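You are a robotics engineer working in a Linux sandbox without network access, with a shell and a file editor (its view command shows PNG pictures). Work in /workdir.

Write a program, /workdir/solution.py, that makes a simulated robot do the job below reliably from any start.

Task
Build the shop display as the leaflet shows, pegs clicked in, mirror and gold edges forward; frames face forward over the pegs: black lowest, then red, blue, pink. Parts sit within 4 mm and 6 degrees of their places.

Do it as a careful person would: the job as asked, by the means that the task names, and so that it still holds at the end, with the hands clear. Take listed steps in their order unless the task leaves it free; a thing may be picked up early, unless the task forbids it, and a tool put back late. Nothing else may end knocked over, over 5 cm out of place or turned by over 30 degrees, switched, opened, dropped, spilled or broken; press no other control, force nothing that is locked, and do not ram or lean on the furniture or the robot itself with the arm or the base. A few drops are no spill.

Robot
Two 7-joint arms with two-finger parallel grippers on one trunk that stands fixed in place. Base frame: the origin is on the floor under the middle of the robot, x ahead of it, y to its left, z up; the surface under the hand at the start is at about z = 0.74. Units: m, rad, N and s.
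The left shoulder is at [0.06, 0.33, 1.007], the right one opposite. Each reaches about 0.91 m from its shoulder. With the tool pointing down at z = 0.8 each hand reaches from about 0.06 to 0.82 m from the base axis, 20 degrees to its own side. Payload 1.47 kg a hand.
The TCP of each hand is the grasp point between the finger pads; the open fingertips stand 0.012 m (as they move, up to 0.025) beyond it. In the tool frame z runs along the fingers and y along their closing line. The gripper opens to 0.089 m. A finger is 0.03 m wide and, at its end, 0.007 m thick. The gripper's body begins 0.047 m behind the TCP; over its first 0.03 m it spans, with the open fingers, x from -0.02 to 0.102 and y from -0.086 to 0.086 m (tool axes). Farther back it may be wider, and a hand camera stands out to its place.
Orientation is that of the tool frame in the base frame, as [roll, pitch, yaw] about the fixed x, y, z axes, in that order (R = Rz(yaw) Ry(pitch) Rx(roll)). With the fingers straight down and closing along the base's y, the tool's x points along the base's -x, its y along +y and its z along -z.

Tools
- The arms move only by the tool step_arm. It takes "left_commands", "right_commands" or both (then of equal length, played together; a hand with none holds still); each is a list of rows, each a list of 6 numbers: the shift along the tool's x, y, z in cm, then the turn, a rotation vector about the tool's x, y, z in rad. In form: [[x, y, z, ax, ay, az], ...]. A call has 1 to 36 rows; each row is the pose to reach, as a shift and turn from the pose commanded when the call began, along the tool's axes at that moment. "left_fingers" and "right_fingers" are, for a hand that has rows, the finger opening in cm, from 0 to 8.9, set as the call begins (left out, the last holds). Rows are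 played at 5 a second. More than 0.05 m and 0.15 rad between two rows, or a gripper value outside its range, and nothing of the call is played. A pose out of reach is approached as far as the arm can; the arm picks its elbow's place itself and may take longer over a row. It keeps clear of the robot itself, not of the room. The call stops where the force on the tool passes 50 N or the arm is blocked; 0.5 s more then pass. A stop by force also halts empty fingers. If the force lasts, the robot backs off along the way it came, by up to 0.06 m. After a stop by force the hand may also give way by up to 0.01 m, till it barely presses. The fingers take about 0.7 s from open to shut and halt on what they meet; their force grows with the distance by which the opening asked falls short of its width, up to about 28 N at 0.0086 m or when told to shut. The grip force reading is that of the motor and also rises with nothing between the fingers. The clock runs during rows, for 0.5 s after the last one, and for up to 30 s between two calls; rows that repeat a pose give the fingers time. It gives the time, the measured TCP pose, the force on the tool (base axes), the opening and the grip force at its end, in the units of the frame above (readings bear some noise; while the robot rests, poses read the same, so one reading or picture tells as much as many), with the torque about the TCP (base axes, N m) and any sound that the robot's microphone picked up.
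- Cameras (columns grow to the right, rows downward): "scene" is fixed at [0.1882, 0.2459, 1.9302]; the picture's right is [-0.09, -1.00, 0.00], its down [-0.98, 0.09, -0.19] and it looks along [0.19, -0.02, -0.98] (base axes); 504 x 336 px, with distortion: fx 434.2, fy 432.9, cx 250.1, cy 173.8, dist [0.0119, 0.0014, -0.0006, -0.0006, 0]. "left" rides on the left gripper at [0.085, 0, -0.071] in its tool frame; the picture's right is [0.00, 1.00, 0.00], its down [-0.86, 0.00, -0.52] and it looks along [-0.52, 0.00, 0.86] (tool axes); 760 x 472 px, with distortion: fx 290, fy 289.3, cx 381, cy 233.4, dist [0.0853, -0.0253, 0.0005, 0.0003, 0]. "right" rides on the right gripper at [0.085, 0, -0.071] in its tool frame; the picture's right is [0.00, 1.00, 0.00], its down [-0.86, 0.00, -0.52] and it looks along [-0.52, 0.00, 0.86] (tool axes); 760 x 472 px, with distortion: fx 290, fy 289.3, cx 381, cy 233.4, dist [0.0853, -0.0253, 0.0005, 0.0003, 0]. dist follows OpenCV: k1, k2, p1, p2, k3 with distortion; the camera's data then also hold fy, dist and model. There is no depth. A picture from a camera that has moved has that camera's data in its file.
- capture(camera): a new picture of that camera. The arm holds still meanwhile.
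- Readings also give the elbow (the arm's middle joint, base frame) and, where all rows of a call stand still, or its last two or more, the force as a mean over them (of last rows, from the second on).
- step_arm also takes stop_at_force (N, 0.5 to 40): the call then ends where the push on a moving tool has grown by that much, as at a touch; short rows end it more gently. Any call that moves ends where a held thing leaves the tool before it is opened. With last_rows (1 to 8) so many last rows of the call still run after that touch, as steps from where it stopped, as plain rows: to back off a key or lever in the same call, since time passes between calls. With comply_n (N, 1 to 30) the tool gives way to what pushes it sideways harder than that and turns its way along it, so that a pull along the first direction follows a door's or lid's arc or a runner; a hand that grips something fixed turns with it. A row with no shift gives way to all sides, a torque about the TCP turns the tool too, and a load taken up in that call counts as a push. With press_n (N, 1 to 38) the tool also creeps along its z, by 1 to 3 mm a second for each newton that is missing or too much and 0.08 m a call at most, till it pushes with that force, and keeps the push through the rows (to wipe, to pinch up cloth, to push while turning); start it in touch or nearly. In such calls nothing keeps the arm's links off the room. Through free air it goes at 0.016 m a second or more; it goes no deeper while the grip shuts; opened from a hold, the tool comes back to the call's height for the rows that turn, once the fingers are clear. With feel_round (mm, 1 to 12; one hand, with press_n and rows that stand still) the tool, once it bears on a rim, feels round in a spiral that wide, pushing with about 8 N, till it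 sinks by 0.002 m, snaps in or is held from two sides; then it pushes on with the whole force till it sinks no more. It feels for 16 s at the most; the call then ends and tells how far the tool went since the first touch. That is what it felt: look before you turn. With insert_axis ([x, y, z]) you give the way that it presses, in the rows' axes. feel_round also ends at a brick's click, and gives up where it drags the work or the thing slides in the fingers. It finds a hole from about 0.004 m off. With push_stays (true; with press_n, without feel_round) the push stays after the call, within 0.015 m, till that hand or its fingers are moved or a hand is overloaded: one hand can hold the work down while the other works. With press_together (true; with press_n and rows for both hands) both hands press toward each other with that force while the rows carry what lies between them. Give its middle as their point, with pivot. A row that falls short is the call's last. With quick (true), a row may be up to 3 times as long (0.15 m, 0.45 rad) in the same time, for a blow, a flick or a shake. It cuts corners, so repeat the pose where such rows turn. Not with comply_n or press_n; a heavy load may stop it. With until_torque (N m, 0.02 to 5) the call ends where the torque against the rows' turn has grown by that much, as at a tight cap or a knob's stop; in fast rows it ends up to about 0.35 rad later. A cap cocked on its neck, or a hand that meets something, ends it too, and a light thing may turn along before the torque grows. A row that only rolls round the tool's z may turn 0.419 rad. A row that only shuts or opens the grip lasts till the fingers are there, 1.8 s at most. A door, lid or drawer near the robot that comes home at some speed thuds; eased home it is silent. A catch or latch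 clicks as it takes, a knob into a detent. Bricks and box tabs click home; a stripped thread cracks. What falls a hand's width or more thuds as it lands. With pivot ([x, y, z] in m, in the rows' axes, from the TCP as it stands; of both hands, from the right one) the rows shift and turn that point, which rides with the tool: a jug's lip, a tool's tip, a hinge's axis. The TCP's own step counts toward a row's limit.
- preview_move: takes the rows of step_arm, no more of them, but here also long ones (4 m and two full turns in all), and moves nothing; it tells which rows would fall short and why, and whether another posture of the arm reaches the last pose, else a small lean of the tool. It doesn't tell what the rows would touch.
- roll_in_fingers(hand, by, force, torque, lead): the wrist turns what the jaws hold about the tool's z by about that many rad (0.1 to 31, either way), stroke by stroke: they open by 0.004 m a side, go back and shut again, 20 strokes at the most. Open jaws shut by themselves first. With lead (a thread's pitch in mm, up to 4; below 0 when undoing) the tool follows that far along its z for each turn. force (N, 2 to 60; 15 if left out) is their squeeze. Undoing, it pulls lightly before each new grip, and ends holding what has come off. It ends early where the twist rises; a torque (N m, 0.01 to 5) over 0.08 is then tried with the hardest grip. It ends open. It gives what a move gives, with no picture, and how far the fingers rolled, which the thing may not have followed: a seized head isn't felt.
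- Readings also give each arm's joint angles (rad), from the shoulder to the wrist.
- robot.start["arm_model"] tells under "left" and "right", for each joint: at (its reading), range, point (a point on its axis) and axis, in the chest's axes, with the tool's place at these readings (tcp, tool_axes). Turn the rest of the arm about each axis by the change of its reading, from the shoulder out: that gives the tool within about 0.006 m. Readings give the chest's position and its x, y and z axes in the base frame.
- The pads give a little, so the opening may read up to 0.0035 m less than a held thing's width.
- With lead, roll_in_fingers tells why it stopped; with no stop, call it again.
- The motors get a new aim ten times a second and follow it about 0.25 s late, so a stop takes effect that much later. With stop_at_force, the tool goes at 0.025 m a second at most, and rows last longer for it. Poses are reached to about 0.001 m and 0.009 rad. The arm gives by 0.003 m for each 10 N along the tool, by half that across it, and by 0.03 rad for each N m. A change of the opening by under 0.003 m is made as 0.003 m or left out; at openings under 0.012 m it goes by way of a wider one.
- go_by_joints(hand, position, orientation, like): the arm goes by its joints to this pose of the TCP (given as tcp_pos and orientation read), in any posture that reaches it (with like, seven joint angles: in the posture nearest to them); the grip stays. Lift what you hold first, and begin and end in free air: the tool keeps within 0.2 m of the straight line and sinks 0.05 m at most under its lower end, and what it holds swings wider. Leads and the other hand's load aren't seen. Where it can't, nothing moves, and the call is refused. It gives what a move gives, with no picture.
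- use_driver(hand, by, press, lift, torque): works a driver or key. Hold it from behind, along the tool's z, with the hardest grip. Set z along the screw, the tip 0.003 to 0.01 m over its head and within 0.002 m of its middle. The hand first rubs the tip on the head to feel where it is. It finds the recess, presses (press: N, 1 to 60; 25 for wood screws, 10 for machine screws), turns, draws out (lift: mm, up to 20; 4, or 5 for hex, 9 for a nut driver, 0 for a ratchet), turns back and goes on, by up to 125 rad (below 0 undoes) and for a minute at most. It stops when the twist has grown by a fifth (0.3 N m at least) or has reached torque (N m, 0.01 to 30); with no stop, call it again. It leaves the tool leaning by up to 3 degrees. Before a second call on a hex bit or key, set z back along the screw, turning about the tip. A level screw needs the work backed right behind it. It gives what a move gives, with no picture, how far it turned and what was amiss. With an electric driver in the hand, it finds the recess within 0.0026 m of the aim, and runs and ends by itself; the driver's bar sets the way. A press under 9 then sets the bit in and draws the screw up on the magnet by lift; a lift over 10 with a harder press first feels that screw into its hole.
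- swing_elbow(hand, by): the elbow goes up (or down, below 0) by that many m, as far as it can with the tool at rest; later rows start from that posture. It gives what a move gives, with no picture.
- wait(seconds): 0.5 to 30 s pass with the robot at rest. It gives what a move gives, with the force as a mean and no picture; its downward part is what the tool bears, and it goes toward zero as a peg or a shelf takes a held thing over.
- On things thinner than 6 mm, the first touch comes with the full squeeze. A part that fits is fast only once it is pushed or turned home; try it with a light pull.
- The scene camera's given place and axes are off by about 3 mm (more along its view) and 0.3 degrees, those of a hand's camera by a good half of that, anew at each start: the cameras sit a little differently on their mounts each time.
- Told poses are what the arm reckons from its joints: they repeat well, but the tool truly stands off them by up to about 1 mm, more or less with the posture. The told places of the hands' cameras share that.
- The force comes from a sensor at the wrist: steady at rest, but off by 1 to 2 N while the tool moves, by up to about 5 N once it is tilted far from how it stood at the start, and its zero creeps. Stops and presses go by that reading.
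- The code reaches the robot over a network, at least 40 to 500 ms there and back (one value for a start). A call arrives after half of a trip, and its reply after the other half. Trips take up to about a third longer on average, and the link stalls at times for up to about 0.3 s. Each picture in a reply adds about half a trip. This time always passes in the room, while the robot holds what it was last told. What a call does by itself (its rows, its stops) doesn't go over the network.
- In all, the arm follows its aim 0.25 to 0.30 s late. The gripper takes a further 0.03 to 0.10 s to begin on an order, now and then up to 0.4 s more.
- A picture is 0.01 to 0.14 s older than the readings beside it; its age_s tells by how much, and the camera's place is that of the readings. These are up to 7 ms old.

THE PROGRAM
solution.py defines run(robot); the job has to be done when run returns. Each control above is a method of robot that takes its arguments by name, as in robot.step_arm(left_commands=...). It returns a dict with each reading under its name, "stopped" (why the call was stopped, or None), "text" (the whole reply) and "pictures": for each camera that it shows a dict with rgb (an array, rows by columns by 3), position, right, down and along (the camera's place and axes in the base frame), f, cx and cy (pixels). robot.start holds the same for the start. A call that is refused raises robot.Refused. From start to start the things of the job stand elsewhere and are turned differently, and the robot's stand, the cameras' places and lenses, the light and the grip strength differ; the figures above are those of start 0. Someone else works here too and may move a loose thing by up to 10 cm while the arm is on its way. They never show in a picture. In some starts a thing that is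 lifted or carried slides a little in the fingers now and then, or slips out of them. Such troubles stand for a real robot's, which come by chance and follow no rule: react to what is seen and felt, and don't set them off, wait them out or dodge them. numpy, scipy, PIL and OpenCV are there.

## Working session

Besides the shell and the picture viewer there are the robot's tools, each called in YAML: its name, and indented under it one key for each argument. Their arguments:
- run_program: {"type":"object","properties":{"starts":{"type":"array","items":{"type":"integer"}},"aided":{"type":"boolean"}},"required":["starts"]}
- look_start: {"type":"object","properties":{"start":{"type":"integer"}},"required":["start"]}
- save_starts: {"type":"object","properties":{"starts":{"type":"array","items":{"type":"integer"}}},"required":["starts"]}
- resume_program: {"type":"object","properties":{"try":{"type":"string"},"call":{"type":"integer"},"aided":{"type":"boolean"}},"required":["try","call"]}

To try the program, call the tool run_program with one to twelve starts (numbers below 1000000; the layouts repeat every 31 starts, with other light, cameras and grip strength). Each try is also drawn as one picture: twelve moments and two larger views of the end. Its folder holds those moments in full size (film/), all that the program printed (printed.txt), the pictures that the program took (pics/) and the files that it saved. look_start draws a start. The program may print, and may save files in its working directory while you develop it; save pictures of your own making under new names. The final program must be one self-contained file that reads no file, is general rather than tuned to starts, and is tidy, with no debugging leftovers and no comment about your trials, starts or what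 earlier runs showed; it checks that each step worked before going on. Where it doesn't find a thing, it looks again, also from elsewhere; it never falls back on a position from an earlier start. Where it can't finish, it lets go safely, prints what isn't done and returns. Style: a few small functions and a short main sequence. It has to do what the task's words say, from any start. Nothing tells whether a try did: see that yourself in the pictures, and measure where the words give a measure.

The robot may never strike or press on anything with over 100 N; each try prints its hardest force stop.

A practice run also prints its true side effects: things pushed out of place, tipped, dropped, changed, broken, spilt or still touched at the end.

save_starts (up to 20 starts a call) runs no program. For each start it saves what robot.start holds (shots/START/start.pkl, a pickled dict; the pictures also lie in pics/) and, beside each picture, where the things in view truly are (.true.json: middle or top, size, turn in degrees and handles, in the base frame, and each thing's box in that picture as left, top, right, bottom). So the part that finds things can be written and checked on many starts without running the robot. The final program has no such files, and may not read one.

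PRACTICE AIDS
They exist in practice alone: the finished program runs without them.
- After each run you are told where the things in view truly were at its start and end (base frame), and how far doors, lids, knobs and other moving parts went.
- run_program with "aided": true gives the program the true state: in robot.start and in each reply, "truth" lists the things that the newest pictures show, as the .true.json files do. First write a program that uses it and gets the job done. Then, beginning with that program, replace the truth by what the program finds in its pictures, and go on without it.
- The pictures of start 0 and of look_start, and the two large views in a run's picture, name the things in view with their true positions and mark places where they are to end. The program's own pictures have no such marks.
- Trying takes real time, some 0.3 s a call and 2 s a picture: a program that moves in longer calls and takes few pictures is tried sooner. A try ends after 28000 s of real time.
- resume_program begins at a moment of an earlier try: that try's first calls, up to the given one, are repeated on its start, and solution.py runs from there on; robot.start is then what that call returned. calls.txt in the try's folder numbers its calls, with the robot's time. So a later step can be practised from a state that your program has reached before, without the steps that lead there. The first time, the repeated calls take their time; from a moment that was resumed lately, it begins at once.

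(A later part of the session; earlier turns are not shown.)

```bash
cd /workdir && cat src/g_skills.py
```

```text
# ---------------------------------------------------------------- picking, handing over and seating

def close_on(arm, thing, grasp):
    """Shuts the fingers on a thing, which the pads draw to their middle."""
    arm.set_fingers(0)
    if abs(arm.width - grasp['width']) > 2.5 * MM + thing.kind.wobble * 0.08:
        raise Trouble(f'the fingers missed the {thing.kind.name}')
    meant = inverse(grasp['tool'])
    error = place(inverse(arm.pose) @ thing.pose, grasp['at']) - place(meant, grasp['at'])
    arm.held, arm.grip = thing, pose(error * (1, 0, 1)) @ meant


def let_go(arm, away=None):
    """Opens the fingers a little and draws the hand back."""
    arm.held = None
    arm.set_fingers(arm.width + RELEASE)
    arm.shift(HOVER * (way_out(arm.aim) if away is None else away), 0.012)


def take_hold(bench, thing, hold):
    """Brings the open fingers round a thing and shuts them, looking on the way whether it is still there."""
    arm, grasp = hold.arm, hold.grasp

    def goal(back=0):
        tool = thing.pose @ grasp['entry']
        return pose(back * way_out(tool)) @ tool

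    def look_again(tolerance, enough):
        planned, view = goal(), bench.look(arm)
        track(bench, thing, [view], enough=enough)
        if thing.lost or np.greater(offset(goal(), planned, 0.02 * Z), (tolerance, 25 * tolerance)).any():
            raise Trouble(f'the {thing.kind.name} is not where it was')
        return view

    shun(bench, thing, hold)
    bench.travel(arm, goal(HOVER), grasp['opening'])
    view = look_again(0.014, SEEN)
    for other in bench.loose():
        if other is not thing and not other.lost and clearance(moved(grasp['taking'], thing.pose)[None], other.boxes())[0] < 0.015:
            track(bench, other, [view])
    if np.isinf(hold_costs([arm], thing.pose[None], grasp[None], True, bench.boxes(thing))):
        raise Trouble(f'there is no room round the {thing.kind.name}')
    try:
        arm.creep([goal(HOVER), goal()], 0.005, 6)
        if thing.kind.shape is not PEG:
            look_again(0.006, 0.7 * SEEN)
        if offset(arm.pose, goal())[0] > 1.5 * MM:
            arm.creep([goal()], 0.003, 6)
        if offset(arm.pose, goal())[0] > 3 * MM:
            raise Trouble(f'the fingers met something at the {thing.kind.name}')
        close_on(arm, thing, grasp)
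    except Trouble:
        thing.lost = True
        arm.set_fingers(grasp['opening'])
        arm.shift(HOVER * way_out(arm.aim))
        raise


def shun(bench, owner, hold):
    """Makes a hold that is being tried at a thing or a seat, and those like it, dearer for the next time."""
    apart, angle = offset(owner.kind.grasps['entry'], hold.grasp['entry'])
    owner.shunned[bench.arms.index(hold.arm)] += 2.5 * np.exp(-apart / 0.02 - angle / 0.5)


def pick(bench, thing, hold):
    take_hold(bench, thing, hold)
    thing.fallen, thing.origin, thing.shunned = False, thing.pose, 0 * thing.shunned
    hold.arm.shift(0.04 * Z, 0.008)


def reach_in(giver, taker, grasp):
    """Moves the taker's open fingers round the held thing. Where they come near the giver's, it goes by touching them."""
    thing, goal = giver.held, giver.held.pose @ grasp['tool']
    gap = clearance(moved(fingers(grasp['opening']), goal)[None], moved(fingers(giver.width), giver.pose))[0]
    if not taker.creep([goal @ pose(-0.03 * Z), goal @ pose(-0.006 * Z)], 0.005, 5):
        if gap < 3 * MM and taker.creep([goal @ pose((gap + 0.005) * Z)], 0.0015, 3):
            thing.pose = pose(np.clip((inverse(goal) @ taker.pose)[2, 3] - gap, -5 * MM, 5 * MM) * goal[:3, 2]) @ thing.pose
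        taker.creep([thing.pose @ grasp['tool']], 0.003, 8)
    return offset(taker.pose, thing.pose @ grasp['tool'])[0] < 2.5 * MM


def take_over(bench, giver, hold):
    """Brings the other hand round the held thing, going by its own camera, and shuts it."""
    thing, taker, grasp, play = giver.held, hold.arm, hold.grasp, Play(1.5 * MM, 0.02, 1.5 * MM, 0.02)
    track_held(bench, giver, aside=False)
    bench.travel(taker, thing.pose @ grasp['tool'] @ pose(-0.035 * Z), grasp['opening'])
    giver.set_fingers(0)
    found = refit(thing.kind.shape, [bench.look(taker)], bench.boxes(thing), [thing.pose], play, replace(play, shift=4 * MM, lift=4 * MM))
    thing.pose = found.pose if found.share > SEEN else thing.pose
    if reach_in(giver, taker, grasp):
        with contextlib.suppress(Trouble):
            close_on(taker, thing, grasp)
    if not taker.held:
        taker.set_fingers(grasp['opening'])
        taker.shift(-0.04 * taker.aim[:3, 2])
        giver.set_fingers(0)


def hand_over(bench, plan):
    giver, taker = plan.first.arm, plan.second.arm
    bench.travel(giver, plan.meeting @ inverse(giver.grip))
    for _ in range(3):
        take_over(bench, giver, plan.second)
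        if taker.held:
            let_go(giver, -giver.aim[:3, 2])
            return taker.set_fingers(0)
    raise Trouble(f'the {giver.held.kind.name} could not be handed over')


def put_down(bench, arm, spot):
    thing = arm.held
    bench.travel(arm, raised(spot, 0.035) @ inverse(arm.grip))
    track_held(bench, arm)
    goal = spot @ inverse(arm.grip)
    arm.creep([raised(goal, 0.03), raised(goal, 0.008)], 0.005, 3)
    arm.creep([raised(goal, -0.5 * MM)], 0.002, 3)
    if (arm.pose - goal)[2, 3] > 0.008:
        arm.shift(0.03 * Z)
        track_held(bench, arm, True)
        raise Trouble(f'something is in the way of putting the {thing.kind.name} down')
    let_go(arm)
    thing.pose = settled(bench, thing, thing.pose)
    track(bench, thing, [bench.look(arm)])


def seat_pose(bench, seat, views):
    """Where a seat is, going by the whole display and then by the parts that bear it."""
    track(bench, bench.plinth, views, 0.004)
    if bench.plinth.lost:
        track(bench, bench.plinth, views, 0.05)
    others, play = bench.boxes(*(each.thing for each in seat.on)), Play(0.4 * MM, 0.002, 0.2 * MM, 0.0005)
    found = fit(shape_of(*seat.on), views, others, bench.plinth.pose, play, pivot=seat.at[:3, 3])
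    return (found.pose if found.share > SEEN else bench.plinth.pose) @ seat.at


def misfit(thing, where):
    """How far a thing is from a pose, as a share of what is let pass."""
    shape, poses = thing.kind.shape, where @ thing.kind.twins
    apart, angles = offset(thing.pose, poses, shape.centre)
    angles = math.acos(min(1, thing.pose[:3, 2] @ where[:3, 2])) / 3 if shape is PEG else angles
    proud = place(thing.pose - poses, shape.corners)[..., 2].max(1) * bool(thing.kind.push)
    return np.maximum(np.maximum(apart, 0.85 * proud) / (3.2 * MM), angles / 0.08).min()


def touch_down(arm, home, clear, beyond=1.5 * MM):
    """Comes down on a pose from so far above it till the load touches something, and tells how far above the pose that is."""
    over = raised(home, clear)
    arm.creep([raised(arm.pose, max(0, (over - arm.pose)[2, 3])), over, over, raised(home, -beyond)], 0.0013, 3.5)
    return (arm.pose - home)[2, 3]


def work_in(arm, kind, home, step):
    """Lowers a part to its home pose, and tells whether it gets there. From the rim it is tried to each side, and then felt in."""
    def height():
        return (arm.pose - home)[2, 3] / MM

    def sinks(aside):
        touch_down(arm, pose(aside) @ home, (min(height(), kind.depth) + 2.5) * MM)
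        if kind.push and not kind.drop and 1.2 < height() < min(kind.depth - 0.7, 6.6):
            arm.bear(0.7 * kind.push, 2)
            arm.bear(1, 1)
        return height() < min(0.55 * kind.depth, 6.6)

    if not sinks(np.zeros(3)) and kind.push:
        along = unit(np.cross(Z, arm.pose[:3, 1]))
        along *= step * math.copysign(1, np.cross((arm.load - arm.idle)[1], Z) @ along)
        if not any(sinks(side * along) for side in ((0, 1, -1) if kind.sidestep else (1, -1, 0))):
            arm.feel_round(kind.push)
    return height() < 3


def find_hole(arm, kind, home, along):
    """Touches the shelf beside the hole with the peg, and tells whether the peg then sinks below that at the hole."""
    home = raised(home, touch_down(arm, pose(0.009 * along) @ home, (arm.pose - home)[2, 3], 0.006) - kind.depth * MM)
    if touch_down(arm, home, (kind.depth + 2.5) * MM) > 2.8 * MM:
        arm.feel_round(kind.push)
    return -MM < (arm.pose - home)[2, 3] < 2.8 * MM


def insert(bench, arm, seat, twin):
    """Brings the held part into its seat, looking again at each stage, and lets go once it is seen or felt to be in."""
    thing, kind, where = arm.held, seat.kind, bench.plinth.pose @ seat.at

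    def goal(above, ahead=0):
        return where @ pose(np.array([0, -ahead, above + kind.drop]) * MM) @ twin @ inverse(arm.grip)

    def look_again(aside=None):
        nonlocal where
        where = seat_pose(bench, seat, track_held(bench, arm, aside))
        return misfit(thing, raised(where, kind.drop * MM)) < (1 if kind.push else 0.65 + 0.1 * tried)

    def lower(step):
        if bench.plinth.lost or offset(arm.pose, goal(kind.depth + 26, kind.sidestep))[0] > 0.014:
            return False
        near = goal(kind.depth + 5, kind.sidestep / 4)
        if arm.creep([goal(kind.depth + 20, kind.sidestep), goal(kind.depth + 8, kind.sidestep), near], 0.005, 5):
            look_again(True)
            return False
        arm.settle()
        look_again(False)
        if bench.plinth.lost or offset(arm.pose, goal(kind.depth + 5))[0] > 0.007:
            return False
        if kind.shape is PEG:
            return find_hole(arm, kind, goal(0), where[:3, 0])
        return work_in(arm, kind, goal(0), step) and kind.push and look_again(False) or look_again(True)

    for tried, step in enumerate((1.8, 3, 1.3, 2.2, 3.8)[:3 if kind.shape is PEG else 5]):
        bench.travel(arm, goal(kind.depth + 26, kind.sidestep))
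        start = arm.aim
        look_again(True if tried and kind.shape is PEG else None)
        if lower(step * MM):
            let_go(arm)
            thing.pose = raised(thing.pose, -kind.drop * MM)
            return where
        arm.shift((start - arm.aim)[2, 3] * Z, 0.006)
        arm.settle()
        if bench.plinth.lost:
            bench.park(arm)
            seek(bench, bench.plinth)
            where = bench.plinth.pose @ seat.at
    raise Trouble(f'the {kind.name} does not go into its place')


def click_in(arm, top):
    """Presses on the top of a peg with the shut fingertips, harder each time, and tells whether it has clicked."""
    touch, clicks = pose(top + tip_of(0) * Z - arm.aim[:3, 3]) @ arm.aim, arm.clicks
    arm.play(arm.through([raised(touch, 0.02), raised(touch, 0.02), raised(touch, 0.01)], 0.008), 0)
    arm.settle()
    if arm.creep([raised(touch, 0.006), raised(touch, -0.004)], 0.002, 4):
        start = arm.pose
        for force in (17, 27, 36, 44):
            if arm.clicks == clicks and offset(arm.pose, start)[0] < 3.5 * MM:
                arm.bear(force, 2 if force < 25 else 3)
    arm.play(arm.through([raised(touch, 0.04)], 0.012), 0.03)
    return arm.clicks > clicks


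def sits_right(bench, seat, thing, views):
    """Measures a part against its seat."""
    where, shape, others = seat_pose(bench, seat, views), thing.kind.shape, bench.boxes(thing)
    play = Play(2.5 * MM, 5 * MM / shape.size, 2.5 * MM, 2.5 * MM / shape.size)
    found = refit(shape, views, others, [thing.pose], play, replace(play, shift=4 * MM, lift=4 * MM))
    if shape is MIRROR:
        found.pose = glass_side(found.pose, views, others)
    thing.pose, thing.lost = found.pose if found.share > SEEN else thing.pose, found.share < 1.7 * SEEN
    return not bench.plinth.lost and found.share > SEEN and misfit(thing, where) < seat.leeway


def confirm(bench, seat, thing, views):
    """Enters a part in its seat if views of its face show it there. If not, it counts as loose again."""
    seat.thing = None
    points, distance = place(bench.plinth.pose @ seat.at, thing.kind.shape.corners), 0.15 + thing.kind.shape.size / 2
    if all(abs(unit(view.camera[:3, 3] - thing.centre()) @ thing.pose[:3, :3] @ thing.kind.face) < 0.3 for view in views):
        views = [*views, look_at(bench, points, distance, views)]
    right = sits_right(bench, seat, thing, views) or sits_right(bench, seat, thing, look_round(bench, points, distance))
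    seat.leeway, thing.fallen = min(1.05, seat.leeway + 0.15), not right
    if not right:
        raise Trouble(f'the {thing.kind.name} does not sit right')
    bench.enter(seat, thing)


def draw(bench, thing, handles, site):
    """Takes hold of a thing by one of these handles and draws it over the bench to a site."""
    grasps, motion = handles[0].kind.grasps, site @ inverse(settled(bench, thing, thing.pose))
    costs = np.array([pick_costs(bench, handle, bench.boxes(handle)) for handle in handles])
    ends = np.array([motion @ handle.pose for handle in handles])
    costs += hold_costs(bench.arms, ends, grasps, False, bench.boxes(thing, *handles)).swapaxes(0, 1)
    for handle, hand, grasp in cheapest(costs, 1):
        arm = bench.arms[hand]
        take_hold(bench, handles[handle], Hold(arm, grasps[grasp]))
        start = arm.pose
        arm.creep([motion @ arm.aim], 0.004, 16)
        bench.note(thing, arm.pose @ inverse(start) @ thing.pose)
        let_go(arm)
        track(bench, thing, [bench.look(arm)], 0.02)


def draw_display(bench):
    """Draws the display to its site by a side panel or, while the dish is in the way, slides that aside."""
    spots = dish_spots(bench)
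    gaps = clearance(moved(DISH.boxes, spots), swept_plinth(bench, bench.site))
    if gaps[0] < 4 * MM:
        draw(bench, bench.dish, [bench.dish], spots[gaps.argmax()])
    else:
        draw(bench, bench.plinth, [seat.thing for seat in bench.seats[1:3]], bench.site)


def draw_shelf(bench, thing):
    """Presses the shut fingertips on a shelf that is out of reach, and draws it to where it can be picked."""
    presses, around, shifts = pinches((0, 5, 7), X, -Z, 0, 0, spare=0), bench.boxes(thing), np.linspace(-0.12, 0.12, 13)
    places = thing.pose @ pose(np.outer(shifts, Y))
    ways = moved(thing.kind.hull, raised(thing.pose, 2 * MM) @ pose(np.linspace(0, shifts, 5).T[..., None] * Y))[..., 0]
    picks = hold_costs(bench.arms, places, thing.kind.grasps, True, around).min((0, 2)) + 10 * np.abs(shifts)
    costs = sum(hold_costs(bench.arms, each, presses, True, around) for each in (thing.pose[None], places))
    for hand, end, press in cheapest(costs + np.where(clearance(ways, around) > MM, picks, math.inf)[:, None], 1):
        arm, tool, motion = bench.arms[hand], thing.pose @ presses[press]['tool'], places[end] @ inverse(thing.pose)
        bench.travel(arm, raised(tool, HOVER), 0)
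        if not arm.creep([raised(tool, 0.006)], 0.005, 3):
            arm.creep([raised(tool, -0.005)], 0.002, 3)
            arm.bear(5, 2)
            arm.creep([motion @ arm.pose], 0.004, 10)
            thing.pose = pose((arm.pose - tool)[:3, 3] * (1, 1, 0)) @ thing.pose
        arm.play(arm.through([raised(arm.aim, HOVER)], 0.012))
        return track(bench, thing, [bench.look(arm)], 0.04)
    raise Trouble('the hands can not get at the shelf')
```

```bash
cd /workdir && cat src/h_run.py
```

```text
# ---------------------------------------------------------------- the job

def spots_for(bench, arm):
    """Where a hand could put what it holds: back where it came from, on clear spots as it can rest, or else just as it is held."""
    thing, grasp, around = arm.held, np.zeros(1, GRASP), bench.boxes(arm.held)
    grasp['tool'], grasp['leaving'] = inverse(arm.grip), moved(swept_hand(arm.width, arm.width + RELEASE), inverse(arm.grip))
    for resting in (None, *thing.kind.resting, lowered(thing)):
        spots = thing.origin[None] if resting is None else free_spots(bench, thing, resting, around, 200)
        if len(spots):
            yield from (spots[spot] for _, spot, _ in cheapest(hold_costs([arm], spots, grasp, False, around), 3))


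def empty_hands(bench):
    """Puts down whatever a hand still holds; where there is no spot for it, straight below."""
    for arm in (arm for arm in bench.arms if arm.held):
        for spot in itertools.islice(spots_for(bench, arm), 5):
            with contextlib.suppress(Trouble):
                put_down(bench, arm, spot)
            if not arm.held:
                break
        else:
            with contextlib.suppress(Trouble):
                arm.held.lost = arm.held.fallen = True
                arm.creep([lowered(arm.held) @ inverse(arm.grip)], 0.005, 4)
                let_go(arm)


def attempt(step, bench, *arguments):
    """Runs a step. If it goes wrong, tells so and frees the hands."""
    try:
        step(bench, *arguments)
    except Trouble as trouble:
        print(trouble)
        empty_hands(bench)


def find_lost(bench, kind=None):
    """Seeks the plinth and the parts that have gone out of sight; a second time only those of the kind that is needed."""
    for thing in [bench.plinth, *bench.loose()]:
        if thing.lost and (thing is bench.plinth or not thing.missing or bench.loose(kind)[0] is thing):
            attempt(seek, bench, thing)


def outlook(bench, thing):
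    """The seat that a part will go to, the site of the display by then, and what will stand round the part."""
    seat = next(seat for seat in bench.seats if seat.kind is thing.kind and not seat.thing)
    site = bench.plinth.pose if bench.site is None else bench.site
    used = {each.kind for each in bench.seats[:bench.seats.index(seat)]} - {seat.kind}
    gone = [each.thing for each in bench.built()] + [each for each in bench.loose() if each.kind in used]
    return seat, site, joined([bench.boxes(thing, *gone), display_before(bench, seat, site)])


def set_aside(bench, thing, keep_out):
    """Moves a part to a spot from where it can go to its seat later."""
    seat, site, later = outlook(bench, thing)
    plan = plan_aside(bench, thing, pick_costs(bench, thing, bench.boxes(thing)), Seating(bench, seat, site, later), joined([later, keep_out]))
    if not plan.first:
        raise Trouble(f'there is no way to put the {thing.kind.name} aside')
    pick(bench, thing, plan.first)
    put_down(bench, plan.first.arm, plan.spot)


def unblock(bench, thing):
    """Puts aside a neighbour that keeps the hands from a part, or draws a far shelf nearer."""
    for other in sorted(bench.loose(), key=lambda other: length(other.centre() - thing.centre()))[1:5]:
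        if np.isfinite(pick_costs(bench, thing, bench.boxes(thing, other))).any():
            return set_aside(bench, other, moved(box('grey', 70, 70, 70), pose(thing.centre())))
    if thing.kind.shape is not SHELF:
        raise Trouble(f'the hands can not get at the {thing.kind.name}')
    draw_shelf(bench, thing)


def make_room(bench):
    """Puts aside the parts that the display would run into on the way to its site, or would shut in as it grows."""
    way = joined([] if bench.site is None else [swept_plinth(bench, bench.site)])
    for thing in bench.loose():
        if not thing.lost and thing.kind.shape not in (PANEL, MIRROR):
            later = pick_costs(bench, thing, outlook(bench, thing)[2]).min()
            now = pick_costs(bench, thing, bench.boxes(thing)).min() if later > 4 else later
            if math.isinf(now) and math.isinf(later):
                attempt(unblock, bench, thing)
            elif later > now + 4 or clearance(thing.boxes()[None], way)[0] < 0.012:
                attempt(set_aside, bench, thing, way)


def prepare(bench):
    """Makes room for the display and, once its side panels stand, draws it nearer if it is too far away."""
    for _ in range(7):
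        find_lost(bench)
        bench.site, before = choose_site(bench), {thing: thing.pose for thing in [bench.plinth, *bench.loose()]}
        make_room(bench)
        if all(thing.pose is was and (thing.missing or not thing.lost) for thing, was in before.items()):
            if bench.site is None or not bench.seats[2].thing:
                return
            attempt(draw_display, bench)
    bench.site = None


def bring(bench, seat):
    """Takes a part to its seat, or a step nearer to it."""
    things = [thing for thing in bench.loose(seat.kind) if not thing.lost]
    if not things:
        return
    seating = Seating(bench, seat, bench.plinth.pose, bench.boxes(*things))
    plans = ((thing, best_plan(bench, thing, seating)) for thing in sorted(things, key=lambda thing: not thing.fallen))
    thing, plan = next(((thing, plan) for thing, plan in plans if plan.first), (things[0], None))
    if plan is None:
        return unblock(bench, thing)
    pick(bench, thing, plan.first)
    if plan.spot is not None:
        return put_down(bench, plan.first.arm, plan.spot)
    if plan.second:
        hand_over(bench, plan)
    hold = plan.second or plan.first
    clicks = hold.arm.clicks
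    shun(bench, seat, hold)
    where = insert(bench, hold.arm, seat, plan.twin)
    if thing.kind.shape is PEG and (hold.arm.clicks > clicks or click_in(hold.arm, place(where, 21 * MM * Z))):
        return bench.enter(seat, thing)
    confirm(bench, seat, thing, [bench.look(hold.arm)])
    seat.clicked = thing.kind.shape is not PEG


def fill(bench, seat):
    """Gets a part of the right kind into a seat, in as many goes as that takes."""
    for _ in range(12):
        if not seat.thing and not any(arm.held for arm in bench.arms):
            find_lost(bench, seat.kind)
            attempt(bring, bench, seat)
    if not seat.thing:
        raise Trouble(f'no {seat.kind.name} could be put in its place')


def inspect(bench):
    """Looks the display over, and puts right those of its free parts that have been upset."""
    free = [seat for seat in bench.seats if not any(seat in other.on for other in bench.seats)]
    views = look_round(bench, place(bench.plinth.pose, np.array([seat.at[:3, 3] for seat in free])), 0.3, 3)
    for seat in free:
        attempt(confirm, bench, seat, seat.thing, views)
    for seat in free:
        fill(bench, seat)


def build(bench):
    survey(bench, overview(bench))
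    for seat in bench.seats[1:]:
        if seat in bench.seats[1:4:2]:
            prepare(bench)
        fill(bench, seat)
    inspect(bench)


def run(robot):
    cv2.setNumThreads(1)
    bench = Bench(robot)
    attempt(build, bench)
    for arm in bench.arms:
        attempt(Bench.park, bench, arm)
    missing = [seat.kind.name for seat in bench.seats if not (seat.thing and seat.clicked)]
    print('not done: ' + ', '.join(missing) if missing else 'the display is built')
```

```bash
cd /workdir && cat src/c_arms.py src/d_parts.py
```

```text
# ---------------------------------------------------------------- the arms

CURVE = np.array([[math.comb(5, k) * t ** k * (1 - t) ** (5 - k) for k in range(6)] for t in np.linspace(0, 1, 49)])


class Trouble(Exception):
    """A step has not worked."""


class NoWay(Trouble):
    """A hand can't get to a pose."""


class Chain:
    """The joints of one arm: where they put the tool, and which angles reach a pose."""
    EASY = np.array([1.1, -0.3, -0.7, 2.0, 0, 1.3, 0])
    PULL = np.array([0, 0.15, 0.08, 0, 0.05, 0, 0])

    def __init__(self, model, chest):
        self.zero = np.array(model['at'])
        self.points, self.axes = place(chest, np.array(model['point'])), unit(model['axis'] @ chest[:3, :3].T)
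        self.tool = chest @ pose(model['tcp'], turn_of(np.transpose(model['tool_axes'])))
        self.low, self.high = np.transpose(model['range']) + [[0.15], [-0.15]]
        self.low[3], self.low[6], self.high[6] = 0.5, self.low[6] + 0.07, self.high[6] - 0.07
        self.twists = np.zeros((7, 1, 4, 4))
        self.twists[:, 0, :3] = np.dstack([np.cross(np.eye(3), self.axes[:, None]), np.cross(self.points, self.axes)])

    def forward(self, joints):
        """The tool's pose, and a point and the axis of each joint."""
        angles = (joints - self.zero).T[..., None, None]
        turns = np.eye(4) + np.sin(angles) * self.twists + (1 - np.cos(angles)) * (self.twists @ self.twists)
        frames = np.stack(list(itertools.accumulate(turns, np.matmul)), 1)
        points, axes = (np.einsum('njab,jb->nja', frames[..., :3, :3], v) for v in (self.points, self.axes))
        return frames[:, -1] @ self.tool, points + frames[..., :3, 3], axes

    def solve(self, tools, near=None):
        """Angles with the elbow up, and whether they reach each pose with room left in all joints."""
        joints = np.broadcast_to(self.EASY if near is None else near, (len(tools), 7)).copy()
        for stage in range(24):
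            now, points, axes = self.forward(joints)
            errors = np.c_[(tools - now)[:, :3, 3], 0.3 * (tools - now)[:, :3, 2]]
            slopes = np.dstack([np.cross(axes, now[:, None, :3, 3] - points), 0.3 * np.cross(axes, now[:, None, :3, 2])])
            drift = self.PULL * (self.EASY - joints) * (near is None and stage < 16)
            left = errors[..., None] - slopes.swapaxes(1, 2) @ drift[..., None]
            steps = (slopes @ np.linalg.solve(slopes.swapaxes(1, 2) @ slopes + 4e-4 * np.eye(6), left))[..., 0] + drift
            steps /= np.maximum(1, np.abs(steps).max(1, keepdims=True) / 0.5)
            joints = np.clip(joints + steps, self.low, self.high)
        roll = np.arctan2((np.cross(now[:, :3, 0], tools[:, :3, 0]) * axes[:, 6]).sum(1), (now * tools)[:, :3, 0].sum(1))
        joints[:, 6] = (joints[:, 6] + roll + math.pi) % (2 * math.pi) - math.pi
        return joints, (length(errors) < 1.5 * MM) & (np.abs(joints[:, 6]) < self.high[6])

    def track(self, joints, tools):
        """The angles that the robot gets to along a path, as it turns its joints by the least amounts."""
        trail = []
        for tool in tools:
            for _ in range(3):
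                (now,), (points,), (axes,) = self.forward(joints[None])
                slopes = np.c_[np.cross(axes, now[:3, 3] - points), axes]
                error = np.r_[(tool - now)[:3, 3], turn_of(tool @ inverse(now))]
                joints = joints + slopes @ np.linalg.solve(slopes.T @ slopes + 1e-5 * np.eye(6), error)
            trail.append(joints)
        return np.array(trail)

    def overrun(self, trail, tools):
        """How much the joints fail these poses, and come nearer to the ends of their ranges than is safe or than at first."""
        beyond, missed = np.maximum(self.low - trail, trail - self.high) - 0.05, offset(self.forward(trail)[0], tools)[0] - MM
        return np.maximum(0, beyond - np.maximum(0, beyond[0] + 0.02)).max() + np.maximum(0, missed).sum()

    def links(self, joints, first=1):
        """Cubes along the arm from the elbow to the gripper, or from the upper arm on."""
        tools, points, _ = self.forward(joints)
        forearm = np.linspace(points[:, 3], points[:, 4], 5)
        centres = np.stack([points[:, [1, 3]].mean(1), *forearm, place(tools, -0.25 * Z), place(tools, -0.19 * Z)], 1)
        cubes = np.tile(joined(box('white', half, half, half) for half in (60, 65, 60, 55, 50, 52, 45, 40)), (len(joints), 1))
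        cubes['pose'][..., :3, 3] = centres
        return cubes[:, first:]


def strain(joints, bend=0.5):
    """A cost for a nearly stretched arm, and for a wrist that is less bent than this or near the end of its turn."""
    return np.maximum(0, np.c_[1 - joints[:, 3], bend - joints[:, 5], np.abs(joints[:, 6]) - 2.5]) @ (4, 3 * bend, 3)


def straight(start, end, step):
    turn = turn_of(inverse(start) @ end)
    count = math.ceil(max(length((end - start)[:3, 3]) / step, length(turn) / min(0.12, 4 * step), 1))
    shares = np.linspace(0, 1, count + 1)[1:, None]
    return pose(shares * (end - start)[:3, 3]) @ start @ pose(turn=shares * turn)


def offset(a, b, point=np.zeros(3)):
    """How far a point of a body lies apart in two poses, and the angle between them."""
    return length(place(a, point) - place(b, point)), length(turn_of(inverse(a) @ b))


class Arm:
    """One arm with its gripper and camera. Rows count from the commanded pose, which is kept as its aim."""
    GIVE = np.array([0.2, 0.2, 0.45]) * MM  # For each newton along the tool's axes.

    def __init__(self, robot, side):
        self.robot, self.side, self.sign = robot, side, 1 if side == 'left' else -1
        start, picture = robot.start, robot.start['pictures'][side]
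        self.chain = Chain(start['arm_model'][side], pose_of(*start['chest axes'], start['chest position']))
        self.read(start)
        self.aim, self.idle, self.gain, self.held, self.grip, self.clicks = self.pose, self.load, 1, None, None, 0
        self.mount = inverse(self.pose) @ pose_of(*(picture[key] for key in ('right', 'down', 'along', 'position')))

    def read(self, reply):
        at, angles, joints, self.width, force, moment = (reply[f'{self.side}_{name}'] for name in (
            'tcp_pos', 'orientation', 'joint angles', 'gripper_width', 'force', 'moment'))
        self.pose = pose(at, Rotation.from_euler('xyz', angles).as_rotvec())
        self.joints, self.load = np.array(joints), np.array([force, moment])

    def rest(self):
        """Where the hand waits: out of the way or, with a load, high over the bench. Its wrist turns no more than need be."""
        tool = pointing_down(0.45, 0.36 * self.sign, 1.2) if self.held else pointing_down(0.3, 0.62 * self.sign, 1.12)
        return self.chain.forward(np.c_[self.chain.solve(tool[None])[0][:, :6], np.clip(self.joints[6], -2.4, 2.4)])[0][0]

    def parked(self):
        return offset(self.aim, self.rest())[0] < 0.02

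    def hand(self):
        """The gripper and what it holds, in the tool frame."""
        load = [moved(self.held.kind.shape.boxes, self.grip)] if self.held else []
        return joined([gripper(self.width), *load])

    def bodies(self, joints):
        return np.hstack([moved(self.hand(), self.chain.forward(joints)[0]), self.chain.links(joints)])

    def boxes(self):
        return joined([moved(self.hand(), self.pose), self.chain.links(self.joints[None], 0)[0]])

    def astray(self):
        """How far the arm has worked itself from the posture that its moves are planned with; too far from 1 on."""
        elbows = self.chain.forward(np.r_[self.chain.solve(self.aim[None])[0], [self.joints]])[1][:, 3]
        return max(length(elbows[0] - elbows[1]) / 0.13, np.abs(self.joints[[0, 2]]).max() - 1.2)

    def straighten(self, obstacles):
        """Goes back to the planned posture with the hand where it is, if there is room for that."""
        (joints,), (reached,) = self.chain.solve(self.aim[None])
        if reached and clearance(self.bodies(np.linspace(self.joints, joints, 12)), obstacles, 0.07).min() > 0.06:
            angles = Rotation.from_matrix(self.aim[:3, :3]).as_euler('xyz').tolist()
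            with contextlib.suppress(self.robot.Refused):
                self.heed(self.robot.go_by_joints(hand=self.side, position=self.aim[:3, 3].tolist(), orientation=angles, like=joints.tolist()))
                self.settle()

    def play(self, poses, opening=None, **options):
        """Goes through the poses, and tells whether it was stopped short."""
        if opening is not None:
            options[f'{self.side}_fingers'] = 100 * np.clip(opening, 0, 0.089)
        for rows in np.array_split(poses, math.ceil(len(poses) / 36)):
            steps = inverse(self.aim) @ rows
            options[f'{self.side}_commands'] = np.c_[100 * steps[:, :3, 3], turn_of(steps)].tolist()
            try:
                reply = self.robot.step_arm(**options)
            except self.robot.Refused as refusal:
                raise NoWay(f'the {self.side} arm refused: {refusal}') from None
            self.read(reply)
            stopped, nearest = reply['stopped'] or 'out of reach' in reply['text'], rows[offset(rows, self.pose)[0].argmin()]
            on_line = pose((self.pose - nearest)[:3, 3]) @ nearest
            self.aim = on_line if "row's line" in reply['text'] else self.pose if stopped else rows[-1]
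            self.heed(reply)
            if stopped:
                return True
        return False

    def heed(self, reply):
        """Counts clicks and keeps up with the held thing. Raises Trouble if that has slipped out."""
        self.clicks += 'snap' in reply['text']
        self.read(self.robot.wait(seconds=1) if 'left the tool' in reply['text'] else reply)
        if self.held:
            thing, thing.pose = self.held, self.pose @ self.grip
            if self.width < 1.5 * MM:
                self.held, thing.fallen, thing.lost, thing.pose = None, True, True, lowered(thing)
                self.set_fingers(0.03)
                raise Trouble(f'the {thing.kind.name} slipped out of the fingers')

    def settle(self):
        """In free air: takes the load as idle, and the measured pose as the aim where the two have come apart."""
        apart, angle = offset(self.pose, self.aim)
        self.idle = self.load
        self.aim = self.pose if angle > 0.012 else pose((self.pose - self.aim)[:3, 3] * (apart > 2 * MM)) @ self.aim

    def through(self, goals, step):
        return np.concatenate([straight(a, b, step) for a, b in zip([self.aim, *goals], goals)])

    def shift(self, by, step=0.015):
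        self.play(self.through([pose(by) @ self.aim], step))

    def creep(self, goals, step, force):
        """Goes slowly from goal to goal, counting from the measured pose, and tells whether it has met that force."""
        return self.play(self.through(goals @ inverse(self.pose) @ self.aim, step), stop_at_force=force)

    def follow(self, path, opening):
        """Goes along a route and tells whether it got to the end. If it didn't, it goes back a little the way it came."""
        path = np.r_[self.through(path[:1], 0.04), path[1:]]
        trail, stopped = np.r_[[self.aim], path], self.play(path, opening)
        if stopped:
            done = sum(offset(trail, self.pose) * np.array([[1], [0.3]])).argmin()
            self.play(self.through(trail[max(done - 1, 0)::-1][:4], 0.045))
        self.settle()
        return not stopped

    def set_fingers(self, opening):
        self.play(np.array([self.aim] * 2), opening)

    def bear(self, force, rounds):
        """Presses down with a force, and with none sideways, until that is reached, something clicks or gives way."""
        clicks, axes, start = self.clicks, self.aim[:3, :3], self.pose
        for _ in range(rounds):
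            excess = (self.load - self.idle)[0] - force * Z
            if length(excess) > 1.5 + 0.1 * force and self.clicks == clicks and offset(self.pose, start)[0] < 4 * MM:
                self.shift(axes @ (self.GIVE * (excess @ axes)), 0.003)

    def feel_round(self, force):
        """Presses down and feels round for the opening."""
        if not self.play(np.array([self.aim] * 5), press_n=force, feel_round=3, insert_axis=(-self.aim[2, :3]).tolist()):
            self.bear(2, 2)
            self.aim = self.pose

    def route(self, goal, obstacles):
        """Poses along a curve to the goal that keeps clear of the obstacles and within the joints' ranges, or None.

        Ever higher arches are tried first. Then the best of them is bent at random, with less and less room demanded.
        """
        last, reached = self.chain.solve(goal[None])
        ends, ends_at = np.r_[[self.joints], last], np.array([self.aim, goal])
        guides, near, room = ends_at[[0, 0, 1, 1]], ends[[0, 0, 1, 1]], clearance(self.bodies(ends), obstacles)[:, None] - 2 * MM

        def lack(joints, ease):
            path = self.chain.forward(joints)[0]
            away = np.array([sum(offset(path, end) * np.array([[1], [0.1]])) for end in ends_at])
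            wanted = np.minimum(0.02 * ease, (room + 0.15 * ease * away).min(0))
            wayward = np.r_[min(0.2, *ends_at[:, 0, 3] - 0.02) - path[:, 0, 3], path[:, 2, 3] - max(1.33, *ends_at[:, 2, 3] + 0.02)]
            return np.maximum(0, np.r_[wanted - clearance(self.bodies(joints), obstacles), wayward]).sum(), away.min(0)

        heights = guides[:, 2, 3] - guides[:, 2, 3].min()
        arches = [np.outer(np.maximum(0, rise - heights), Z) for rise in (0, 0.03, 0.06, 0.1, 0.15, 0.2, 0.27)]
        least, best, checks = math.inf, None, 0
        for ease in np.linspace(1, 0.3, 150) if reached[0] else ():
            shifts = arches.pop(0) if arches else best + RANDOM.normal(size=(4, 3)) * 0.05 * (RANDOM.random((4, 1)) < 0.6)
            bends = np.c_[self.chain.solve(pose(np.clip(shifts, -0.2, 0.3)) @ guides, near)[0][:, :6], near[:, 6]]
            joints = CURVE @ np.r_[ends[:1], np.clip(bends, near - 1.2, near + 1.2), ends[1:]]
            short, away = lack(joints, ease)
            if not short and checks < 25:
                path, checks = np.r_[self.paced(joints, away), goal[None]], checks + 1
                real = self.chain.track(self.joints, path)
                short = lack(real, 0.6 * ease)[0] + self.chain.overrun(real, path)
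                if not short:
                    return path
            if short / ease < least:
                least, best = short / ease, shifts
        return None

    def paced(self, joints, away):
        """Poses along a path, as far apart as rows may be, but closer near its ends."""
        path = self.chain.forward(joints)[0]
        rows = (offset(path[:-1], path[1:]) / np.array([[0.044], [0.13]])).max(0)
        rows = np.r_[0, np.cumsum(rows * (1 + 1.5 * np.exp(-away[1:] / 0.03)))]
        marks = np.linspace(0, rows[-1], math.ceil(rows[-1]) + 2)[1:]
        return self.chain.forward(np.transpose([np.interp(marks, rows, angles) for angles in joints.T]))[0]

    def picture(self):
        return self.robot.capture(camera=self.side)['pictures'][self.side]

    def view(self, picture, tool, in_the_way=()):
        return View(picture, tool @ self.mount, joined([moved(gripper(self.width)[:-1], tool), *in_the_way]), self.gain)

    def calibrate(self, pictures):
        """Takes the camera's brightness from the green top and its true mount from the open fingers."""
        red, green, blue = np.concatenate([picture['rgb'][::4, ::4].reshape(-1, 3) for picture in pictures]).T.astype(float)
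        self.gain = (160 / np.percentile(green[(green > 1.35 * red) & (green > 1.05 * blue) & (green > 50)], 75)) ** 0.8
        self.mount = calibrated(self.mount, [View(picture, self.mount, joined([]), self.gain) for picture in pictures], self.width)


def raised(where, height):
    return pose(height * Z) @ where


def lowered(thing):
    """The pose of a thing if it went straight down to the bench."""
    return raised(thing.pose, TABLE - corners(thing.boxes())[..., 2].min())


def pointing_down(x, y, z, outward=0):
    return pose((x, y, z), -outward * Y) @ pose(turn=math.pi * X)


# ---------------------------------------------------------------- how each part is held and where it goes

GRASP = np.dtype([('tool', float, (4, 4)), ('entry', float, (4, 4)), ('at', float, 3), ('width', float), ('opening', float),
                  ('cost', float), ('taking', BOX, 15), ('leaving', BOX, 15)])
RELEASE = 7 * MM


def swept_hand(width, opening):
    """The room that the gripper needs to go from one opening to the other."""
    hand = joined([gripper(opening), gripper(width)[:2]])
    hand['half'][6:-2] += 2 * MM
    return hand


def pinches(at, across, down, width, depth, cost=0, tilts=(0, 22, -22, 45, -45, 62, -62), lean=(0, 0, 0), spare=12, aside=0):
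    """Grasps about a point of a part (mm, degrees): the pads close across it and reach so deep beyond it.

    Each tilt turns the tool about its closing line. With a lean, the fingers come round the part askew, and
    the part turns to them as they close. They open so much wider than the part, and stand so far aside along it.
    """
    at, width, depth, opening = np.multiply(at, MM), width * MM, depth * MM, min(width + spare, 88) * MM
    grasps = []
    for tilt, side in itertools.product(np.radians(tilts), (1, -1)):
        sin, cos, back = abs(math.sin(tilt)) + 1e-9, math.cos(tilt), np.cross(across, down) * (1 if tilt >= 0 else -1)
        along, edge = cos * down - sin * back, cos * back + sin * down
        corner = at + depth * down + back * (min(depth * cos / sin, 0.03 * cos) - min(depth * sin / cos, 0.03 * sin)) / 2
        corner += aside * MM * np.cross(across, down)
        tool = pose_of(np.cross(side * across, along), side * across, along, corner - 0.015 * edge - tip_of(width) * along)
        entry = turn_about(at, np.radians(lean)) @ tool
        grasps.append((tool, entry, at, width, opening, cost + tilt ** 2 + length(np.radians(lean)) * 5,
                       moved(swept_hand(width, opening), entry), moved(swept_hand(width, width + RELEASE), tool)))
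    return np.array(grasps, GRASP)


def panel_grasps():
    faces = [pinches(at, X, -Z, 5, depth, cost) for at, depth, cost in (
        ((0, 20, 78), 22, 0), ((0, 20, 80), 12, 0.5), ((0, 64, 100), 20, 1), ((0, -14, 54), 14, 1.5))]
    edges = [pinches(at, across, way * X, width, 1.3, cost, (0, 25, -25, 45, -45)) for way in (1, -1)
             for at, across, width, cost in (((0, -36, 33.5), Z, 67, 1), ((0, 100, 140), Y, 22, 4), ((0, -86, 19.5), Z, 39, 5))]
    return faces + edges


def shelf_grasps():
    deep = [pinches((x, 0, 2.5), Y, way * Z, 48, 9, abs(x) / 50, spare=14) for way in (1, -1) for x in (0, 28, -28, 68, -68)]
    flat = [pinches((x, 0, 2.5), Y, way * Z, 48, 1.3, 2 + abs(x) / 50, (0, 25, -25, 45, -45)) for way in (1, -1) for x in (0, 45, -45)]
    leaning = [pinches((0, 0, 2.5), Y, way * Z, 48, 6, 0.5, (0, 22, -22), (lean, 0, 0), 16) for way in (1, -1) for lean in (10, -10)]
    faces = [pinches((x, -14 * way, 2.5), Z, way * Y, 5, 10, 3, (0, 45, -45)) for way in (1, -1) for x in (0, 55, -55)]
    return deep + flat + leaning + faces


def peg_grasps():
    sides = (X, Y, unit(X + Y), unit(X - Y))
    upright = [pinches((0, 0, 15), across, -Z, 13, depth, cost, (0,)) for across in sides for depth, cost in ((7.5, 0), (5.5, 1))]
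    by_stem = [pinches((0, 0, -6.4), X, -Y, 13, 5.2, 0, (0,)), *(pinches((0, 0, 5), across, Z, 13, 3.6, 1, (0,)) for across in sides)]
    lying = [pinches((0, 0, 11), across, -Y, width, 5.2, cost, (0, 25, -25, 45, -45, 60, -60), (0, lean, 0), 16)
             for across, width, cost in ((X, 13, 0), (Z, 21, 1)) for lean in (0, 22, -22)]
    askew = [(X, 13, lean, 16 + abs(lean) / 8) for lean in range(-60, 61, 12)] + [(Z, 21, lean, 14) for lean in (0, 11, -11, 22, -22)]
    in_a_gap = [pinches((0, 0, 11), across, -Y, width, 5.2, 2 + abs(aside) / 10, (0, 14, -14, 26, -26), (0, lean, 0), spare, aside)
                for across, width, lean, spare in askew for aside in (0, 4, -4, 8, -8)]
    return upright + by_stem + lying + in_a_gap


def mirror_grasps():
    faces = [pinches((x, 0, 88), Y, -Z, 4, 14, abs(x) / 60) for x in (0, 40, -40)]
    ends = [pinches((72 * way, 0, 70), Y, -way * X, 4, 12, 2, (0, 22, -22, 40, -40)) for way in (1, -1)]
    rim = [(x, z, down) for x in (0, 40, -40, 72, -72) for z, down in ((93, -Z), (7, Z))]
    rim += [(83 * way, z, -way * X) for way in (1, -1) for z in (18, 50, 82)]
    shallow = [pinches((x, 0, z), Y, down, 4, 9, 4) for x, z, down in rim]
    tab = [pinches((0, -way, 117), X, way * Y, 60, depth, 6 - depth, (0,)) for way in (1, -1) for depth in (4, 2.1, 1.4, 0.7)]
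    far = [pinches((0, -2 * way, 108.4), X, way * Y, 60, 3, 7, (25, -25, 40, -40)) for way in (1, -1)]
    return faces + ends + shallow + tab + far


def sign_grasps(long, thick, high):
    faces = [pinches((x * long, 0, high - below), Y, -Z, thick, depth, abs(x) + cost)
             for x in (0, 0.3, -0.3) for below, depth, cost in ((10, high - 24, 0), (4, 3, 1.5))]
    leaning = [pinches((x * long, 0, high - 12), Y, -Z, thick, 8, abs(x), (0, 30, -30), (lean, 0, 0), 14 + 0.35 * abs(lean))
               for x in (0, 0.3, -0.3) for lean in (25, -25, 45, -45) if thick > 10]
    edges = [pinches((x * long, 0, high / 2), Z, way * Y, high, thick / 2 - 1.2, 1 + abs(x), (0, 25, -25, 45, -45))
             for x in (0, 0.3, -0.3) for way in (1, -1)]
    return faces + leaning + edges + [pinches((0.3 * way * long, 0, 8), Y, Z, thick, 6, 2, (0, 45, -45)) for way in (1, -1)]


def unyielding(grasps):
    """The same leaning grasps for a part that stays askew between the pads."""
    grasps['tool'], grasps['leaving'] = grasps['entry'], grasps['taking']
    return grasps


def frame_grasps():
    top = [pinches((x, y, 30), Y, -Z, width, depth, cost, spare=10)
           for x, y, width, depth, cost in ((32, 5.5, 19, 16, 0.3), (0, 7, 24, 8, 1), (-36, 9.5, 28, 14, 1))]
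    end = [pinches((x, 4, 24), Y, -Z, width, 10, cost, tilts, spare=11)
           for x, width, cost, tilts in ((54, 15.5, -1, (-35, -50, -65)), (64, 13.5, -0.5, (-62, -68, -75)))]
    leaning = [pinches((x, y, 28), Y, -Z, width, 8, 1, (0, 30, -30), (lean, 0, 0), 12 + 0.35 * abs(lean))
               for x, y, width in ((36, 5, 18), (-36, 9.5, 28)) for lean in (25, -25, 45, -45)]
    leaning += [pinches((x, -2.5, 23.3), Z, Y, 45.7, 4, 2, (0, 25, -25, 45, -45), (20, 0, 0)) for x in (34.4, -34.4)]
    flat = [pinches((x, y, 23.3), Z, way * Y, 45.7, depth, 2, (0, 25, -25, 45, -45))
            for x in (34.4, -34.4) for way, y, depth in ((-1, -3, 0.6), (1, -2.5, 5))]
    foot = [pinches((x, -2, 5), Y, Z, 5, 6, 2, (0, 25, -25), (lean, 0, 0), 16) for x in (28, -28) for lean in (0, -25)]
    return top + end + [unyielding(grasps) for grasps in leaning] + flat + foot


@dataclass(eq=False)
class Kind:
    """A sort of thing: its shape, how it can lie, how it is held, and how it goes into its seat."""
    name: str
    shape: Shape
    lies: tuple = ((0, 0, 0),)  # The turns (degrees) in which it rests on the bench; it is put aside in the first.
    twins: tuple = ((0, 0, 0),)  # The turns that leave it as it is.
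    grasps: list = ()
    depth: float = 0  # How far it sinks into or over what takes it (mm).
    sidestep: float = 0  # How far in front of its seat it comes down (mm).
    drop: float = 0  # How far above its seat it is let go, for want of room for the fingers (mm).
    blank: tuple = ()  # Spans along x and z of a patch of its face that has print only when it is upside down (mm).
    push: float = 12  # The force to feel it home with; none for what is only set down.
    wobble: float = 0.008  # How much it may stand askew between the pads.

    def __post_init__(self):
        turns = pose(turn=np.radians(self.lies))
        self.resting = pose(np.outer(TABLE - place(turns, self.shape.corners)[..., 2].min(1), Z)) @ turns
        self.twins = np.array([turn_about(self.shape.centre, turn) for turn in np.radians(self.twins)])
        self.face = np.eye(3)[np.ptp(self.shape.corners, axis=0).argmin()]
        self.hull = box('grey', *np.c_[self.shape.corners.min(0), self.shape.corners.max(0)] / MM)
        grasps = np.concatenate([np.zeros(0, GRASP), *self.grasps])
        self.grasps = grasps[clearance(grasps['taking'][:, :-2], self.shape.boxes) > 2 * MM] if len(grasps) else grasps

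    def nearest_rest(self, where):
        return np.argmax(self.resting[:, 2, :3] @ where[2, :3])


FLAT, TWO_SIDED = ((90, 0, 0), (-90, 0, 0)), ((0, 0, 0), (0, 0, 180))
FRAME_LIES = [(turn, 0, 0) for turn in (0, 90, -75, -110, -147)]
KINDS = {kind.name: kind for kind in (
    Kind('plinth', PLINTH),
    Kind('side panel', PANEL, ((0, 90, 0), (0, -90, 0)), grasps=panel_grasps(), depth=12),
    Kind('shelf', SHELF, grasps=shelf_grasps(), depth=5, sidestep=4),
    Kind('peg', PEG, (FLAT[0], (180, 0, 0)), [(0, 0, turn) for turn in range(0, 360, 30)], peg_grasps(), depth=5, push=5),
    Kind('mirror', MIRROR, FLAT, grasps=mirror_grasps(), depth=34),
    Kind('header', HEADER, ((0, 0, 0), *FLAT), TWO_SIDED, sign_grasps(150, 12, 40), depth=12, blank=((-31, -25), (13, 27)), push=8),
    Kind('name plate', PLATE, FLAT, TWO_SIDED, sign_grasps(100, 4, 34), depth=6, drop=4, blank=((-38, 38), (12, 16)), push=8),
    *(Kind(f'{paint} frame', shape, FRAME_LIES, grasps=frame_grasps(), depth=16, push=0, wobble=0.08)
      for paint, shape in FRAMES.items()))}


@dataclass(eq=False)
class Thing:
    kind: Kind
    pose: np.ndarray
    lost: bool = False
    fallen: bool = False
    missing: bool = False

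    def __post_init__(self):
        self.origin, self.shunned = self.pose, np.zeros((2, len(self.kind.grasps)))

    def boxes(self):
        return moved(self.kind.shape.boxes, self.pose)

    def centre(self):
        return place(self.pose, self.kind.shape.centre)


@dataclass(eq=False)
class Seat:
    """A place in the display, in the plinth's frame, with the seats that bear it and the thing that is in it."""
    kind: Kind
    at: np.ndarray
    on: list
    thing: Thing = None
    clicked: bool = True

    def __post_init__(self):
        self.shunned = np.zeros((2, len(self.kind.grasps)))
        self.leeway = 1 if self.kind.push else 0.8  # The misfit that passes; it grows a little with each check.


def leaflet_seats():
    """The plinth's seat and then all others in the order of the leaflet."""
    def seat(name, at, *on):
        return Seat(KINDS[name], pose(np.multiply(at, MM)), list(on))

    plinth = seat('plinth', (0, 0, 0))
    panels = [seat('side panel', (x, 9, 8), plinth) for x in (78, -78)]
    shelves = [seat('shelf', (0, 50 * k - 77, 42 + 28 * k), *panels) for k in range(4)]
    pegs = [seat('peg', (0, 50 * k - 88, 42 + 28 * k), shelves[k]) for k in range(4)]
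    mirror = seat('mirror', (0, 109, 124), *panels)
    signs = [seat('header', (0, 109, 224), mirror), seat('name plate', (0, -116, 10), plinth)]
    frames = [seat(f'{paint} frame', (0, 50 * k - 86.3, 47 + 28 * k), shelves[k], pegs[k]) for k, paint in enumerate(FRAMES)]
    return [plinth, *panels, *shelves, *pegs, mirror, *signs, *frames]
```

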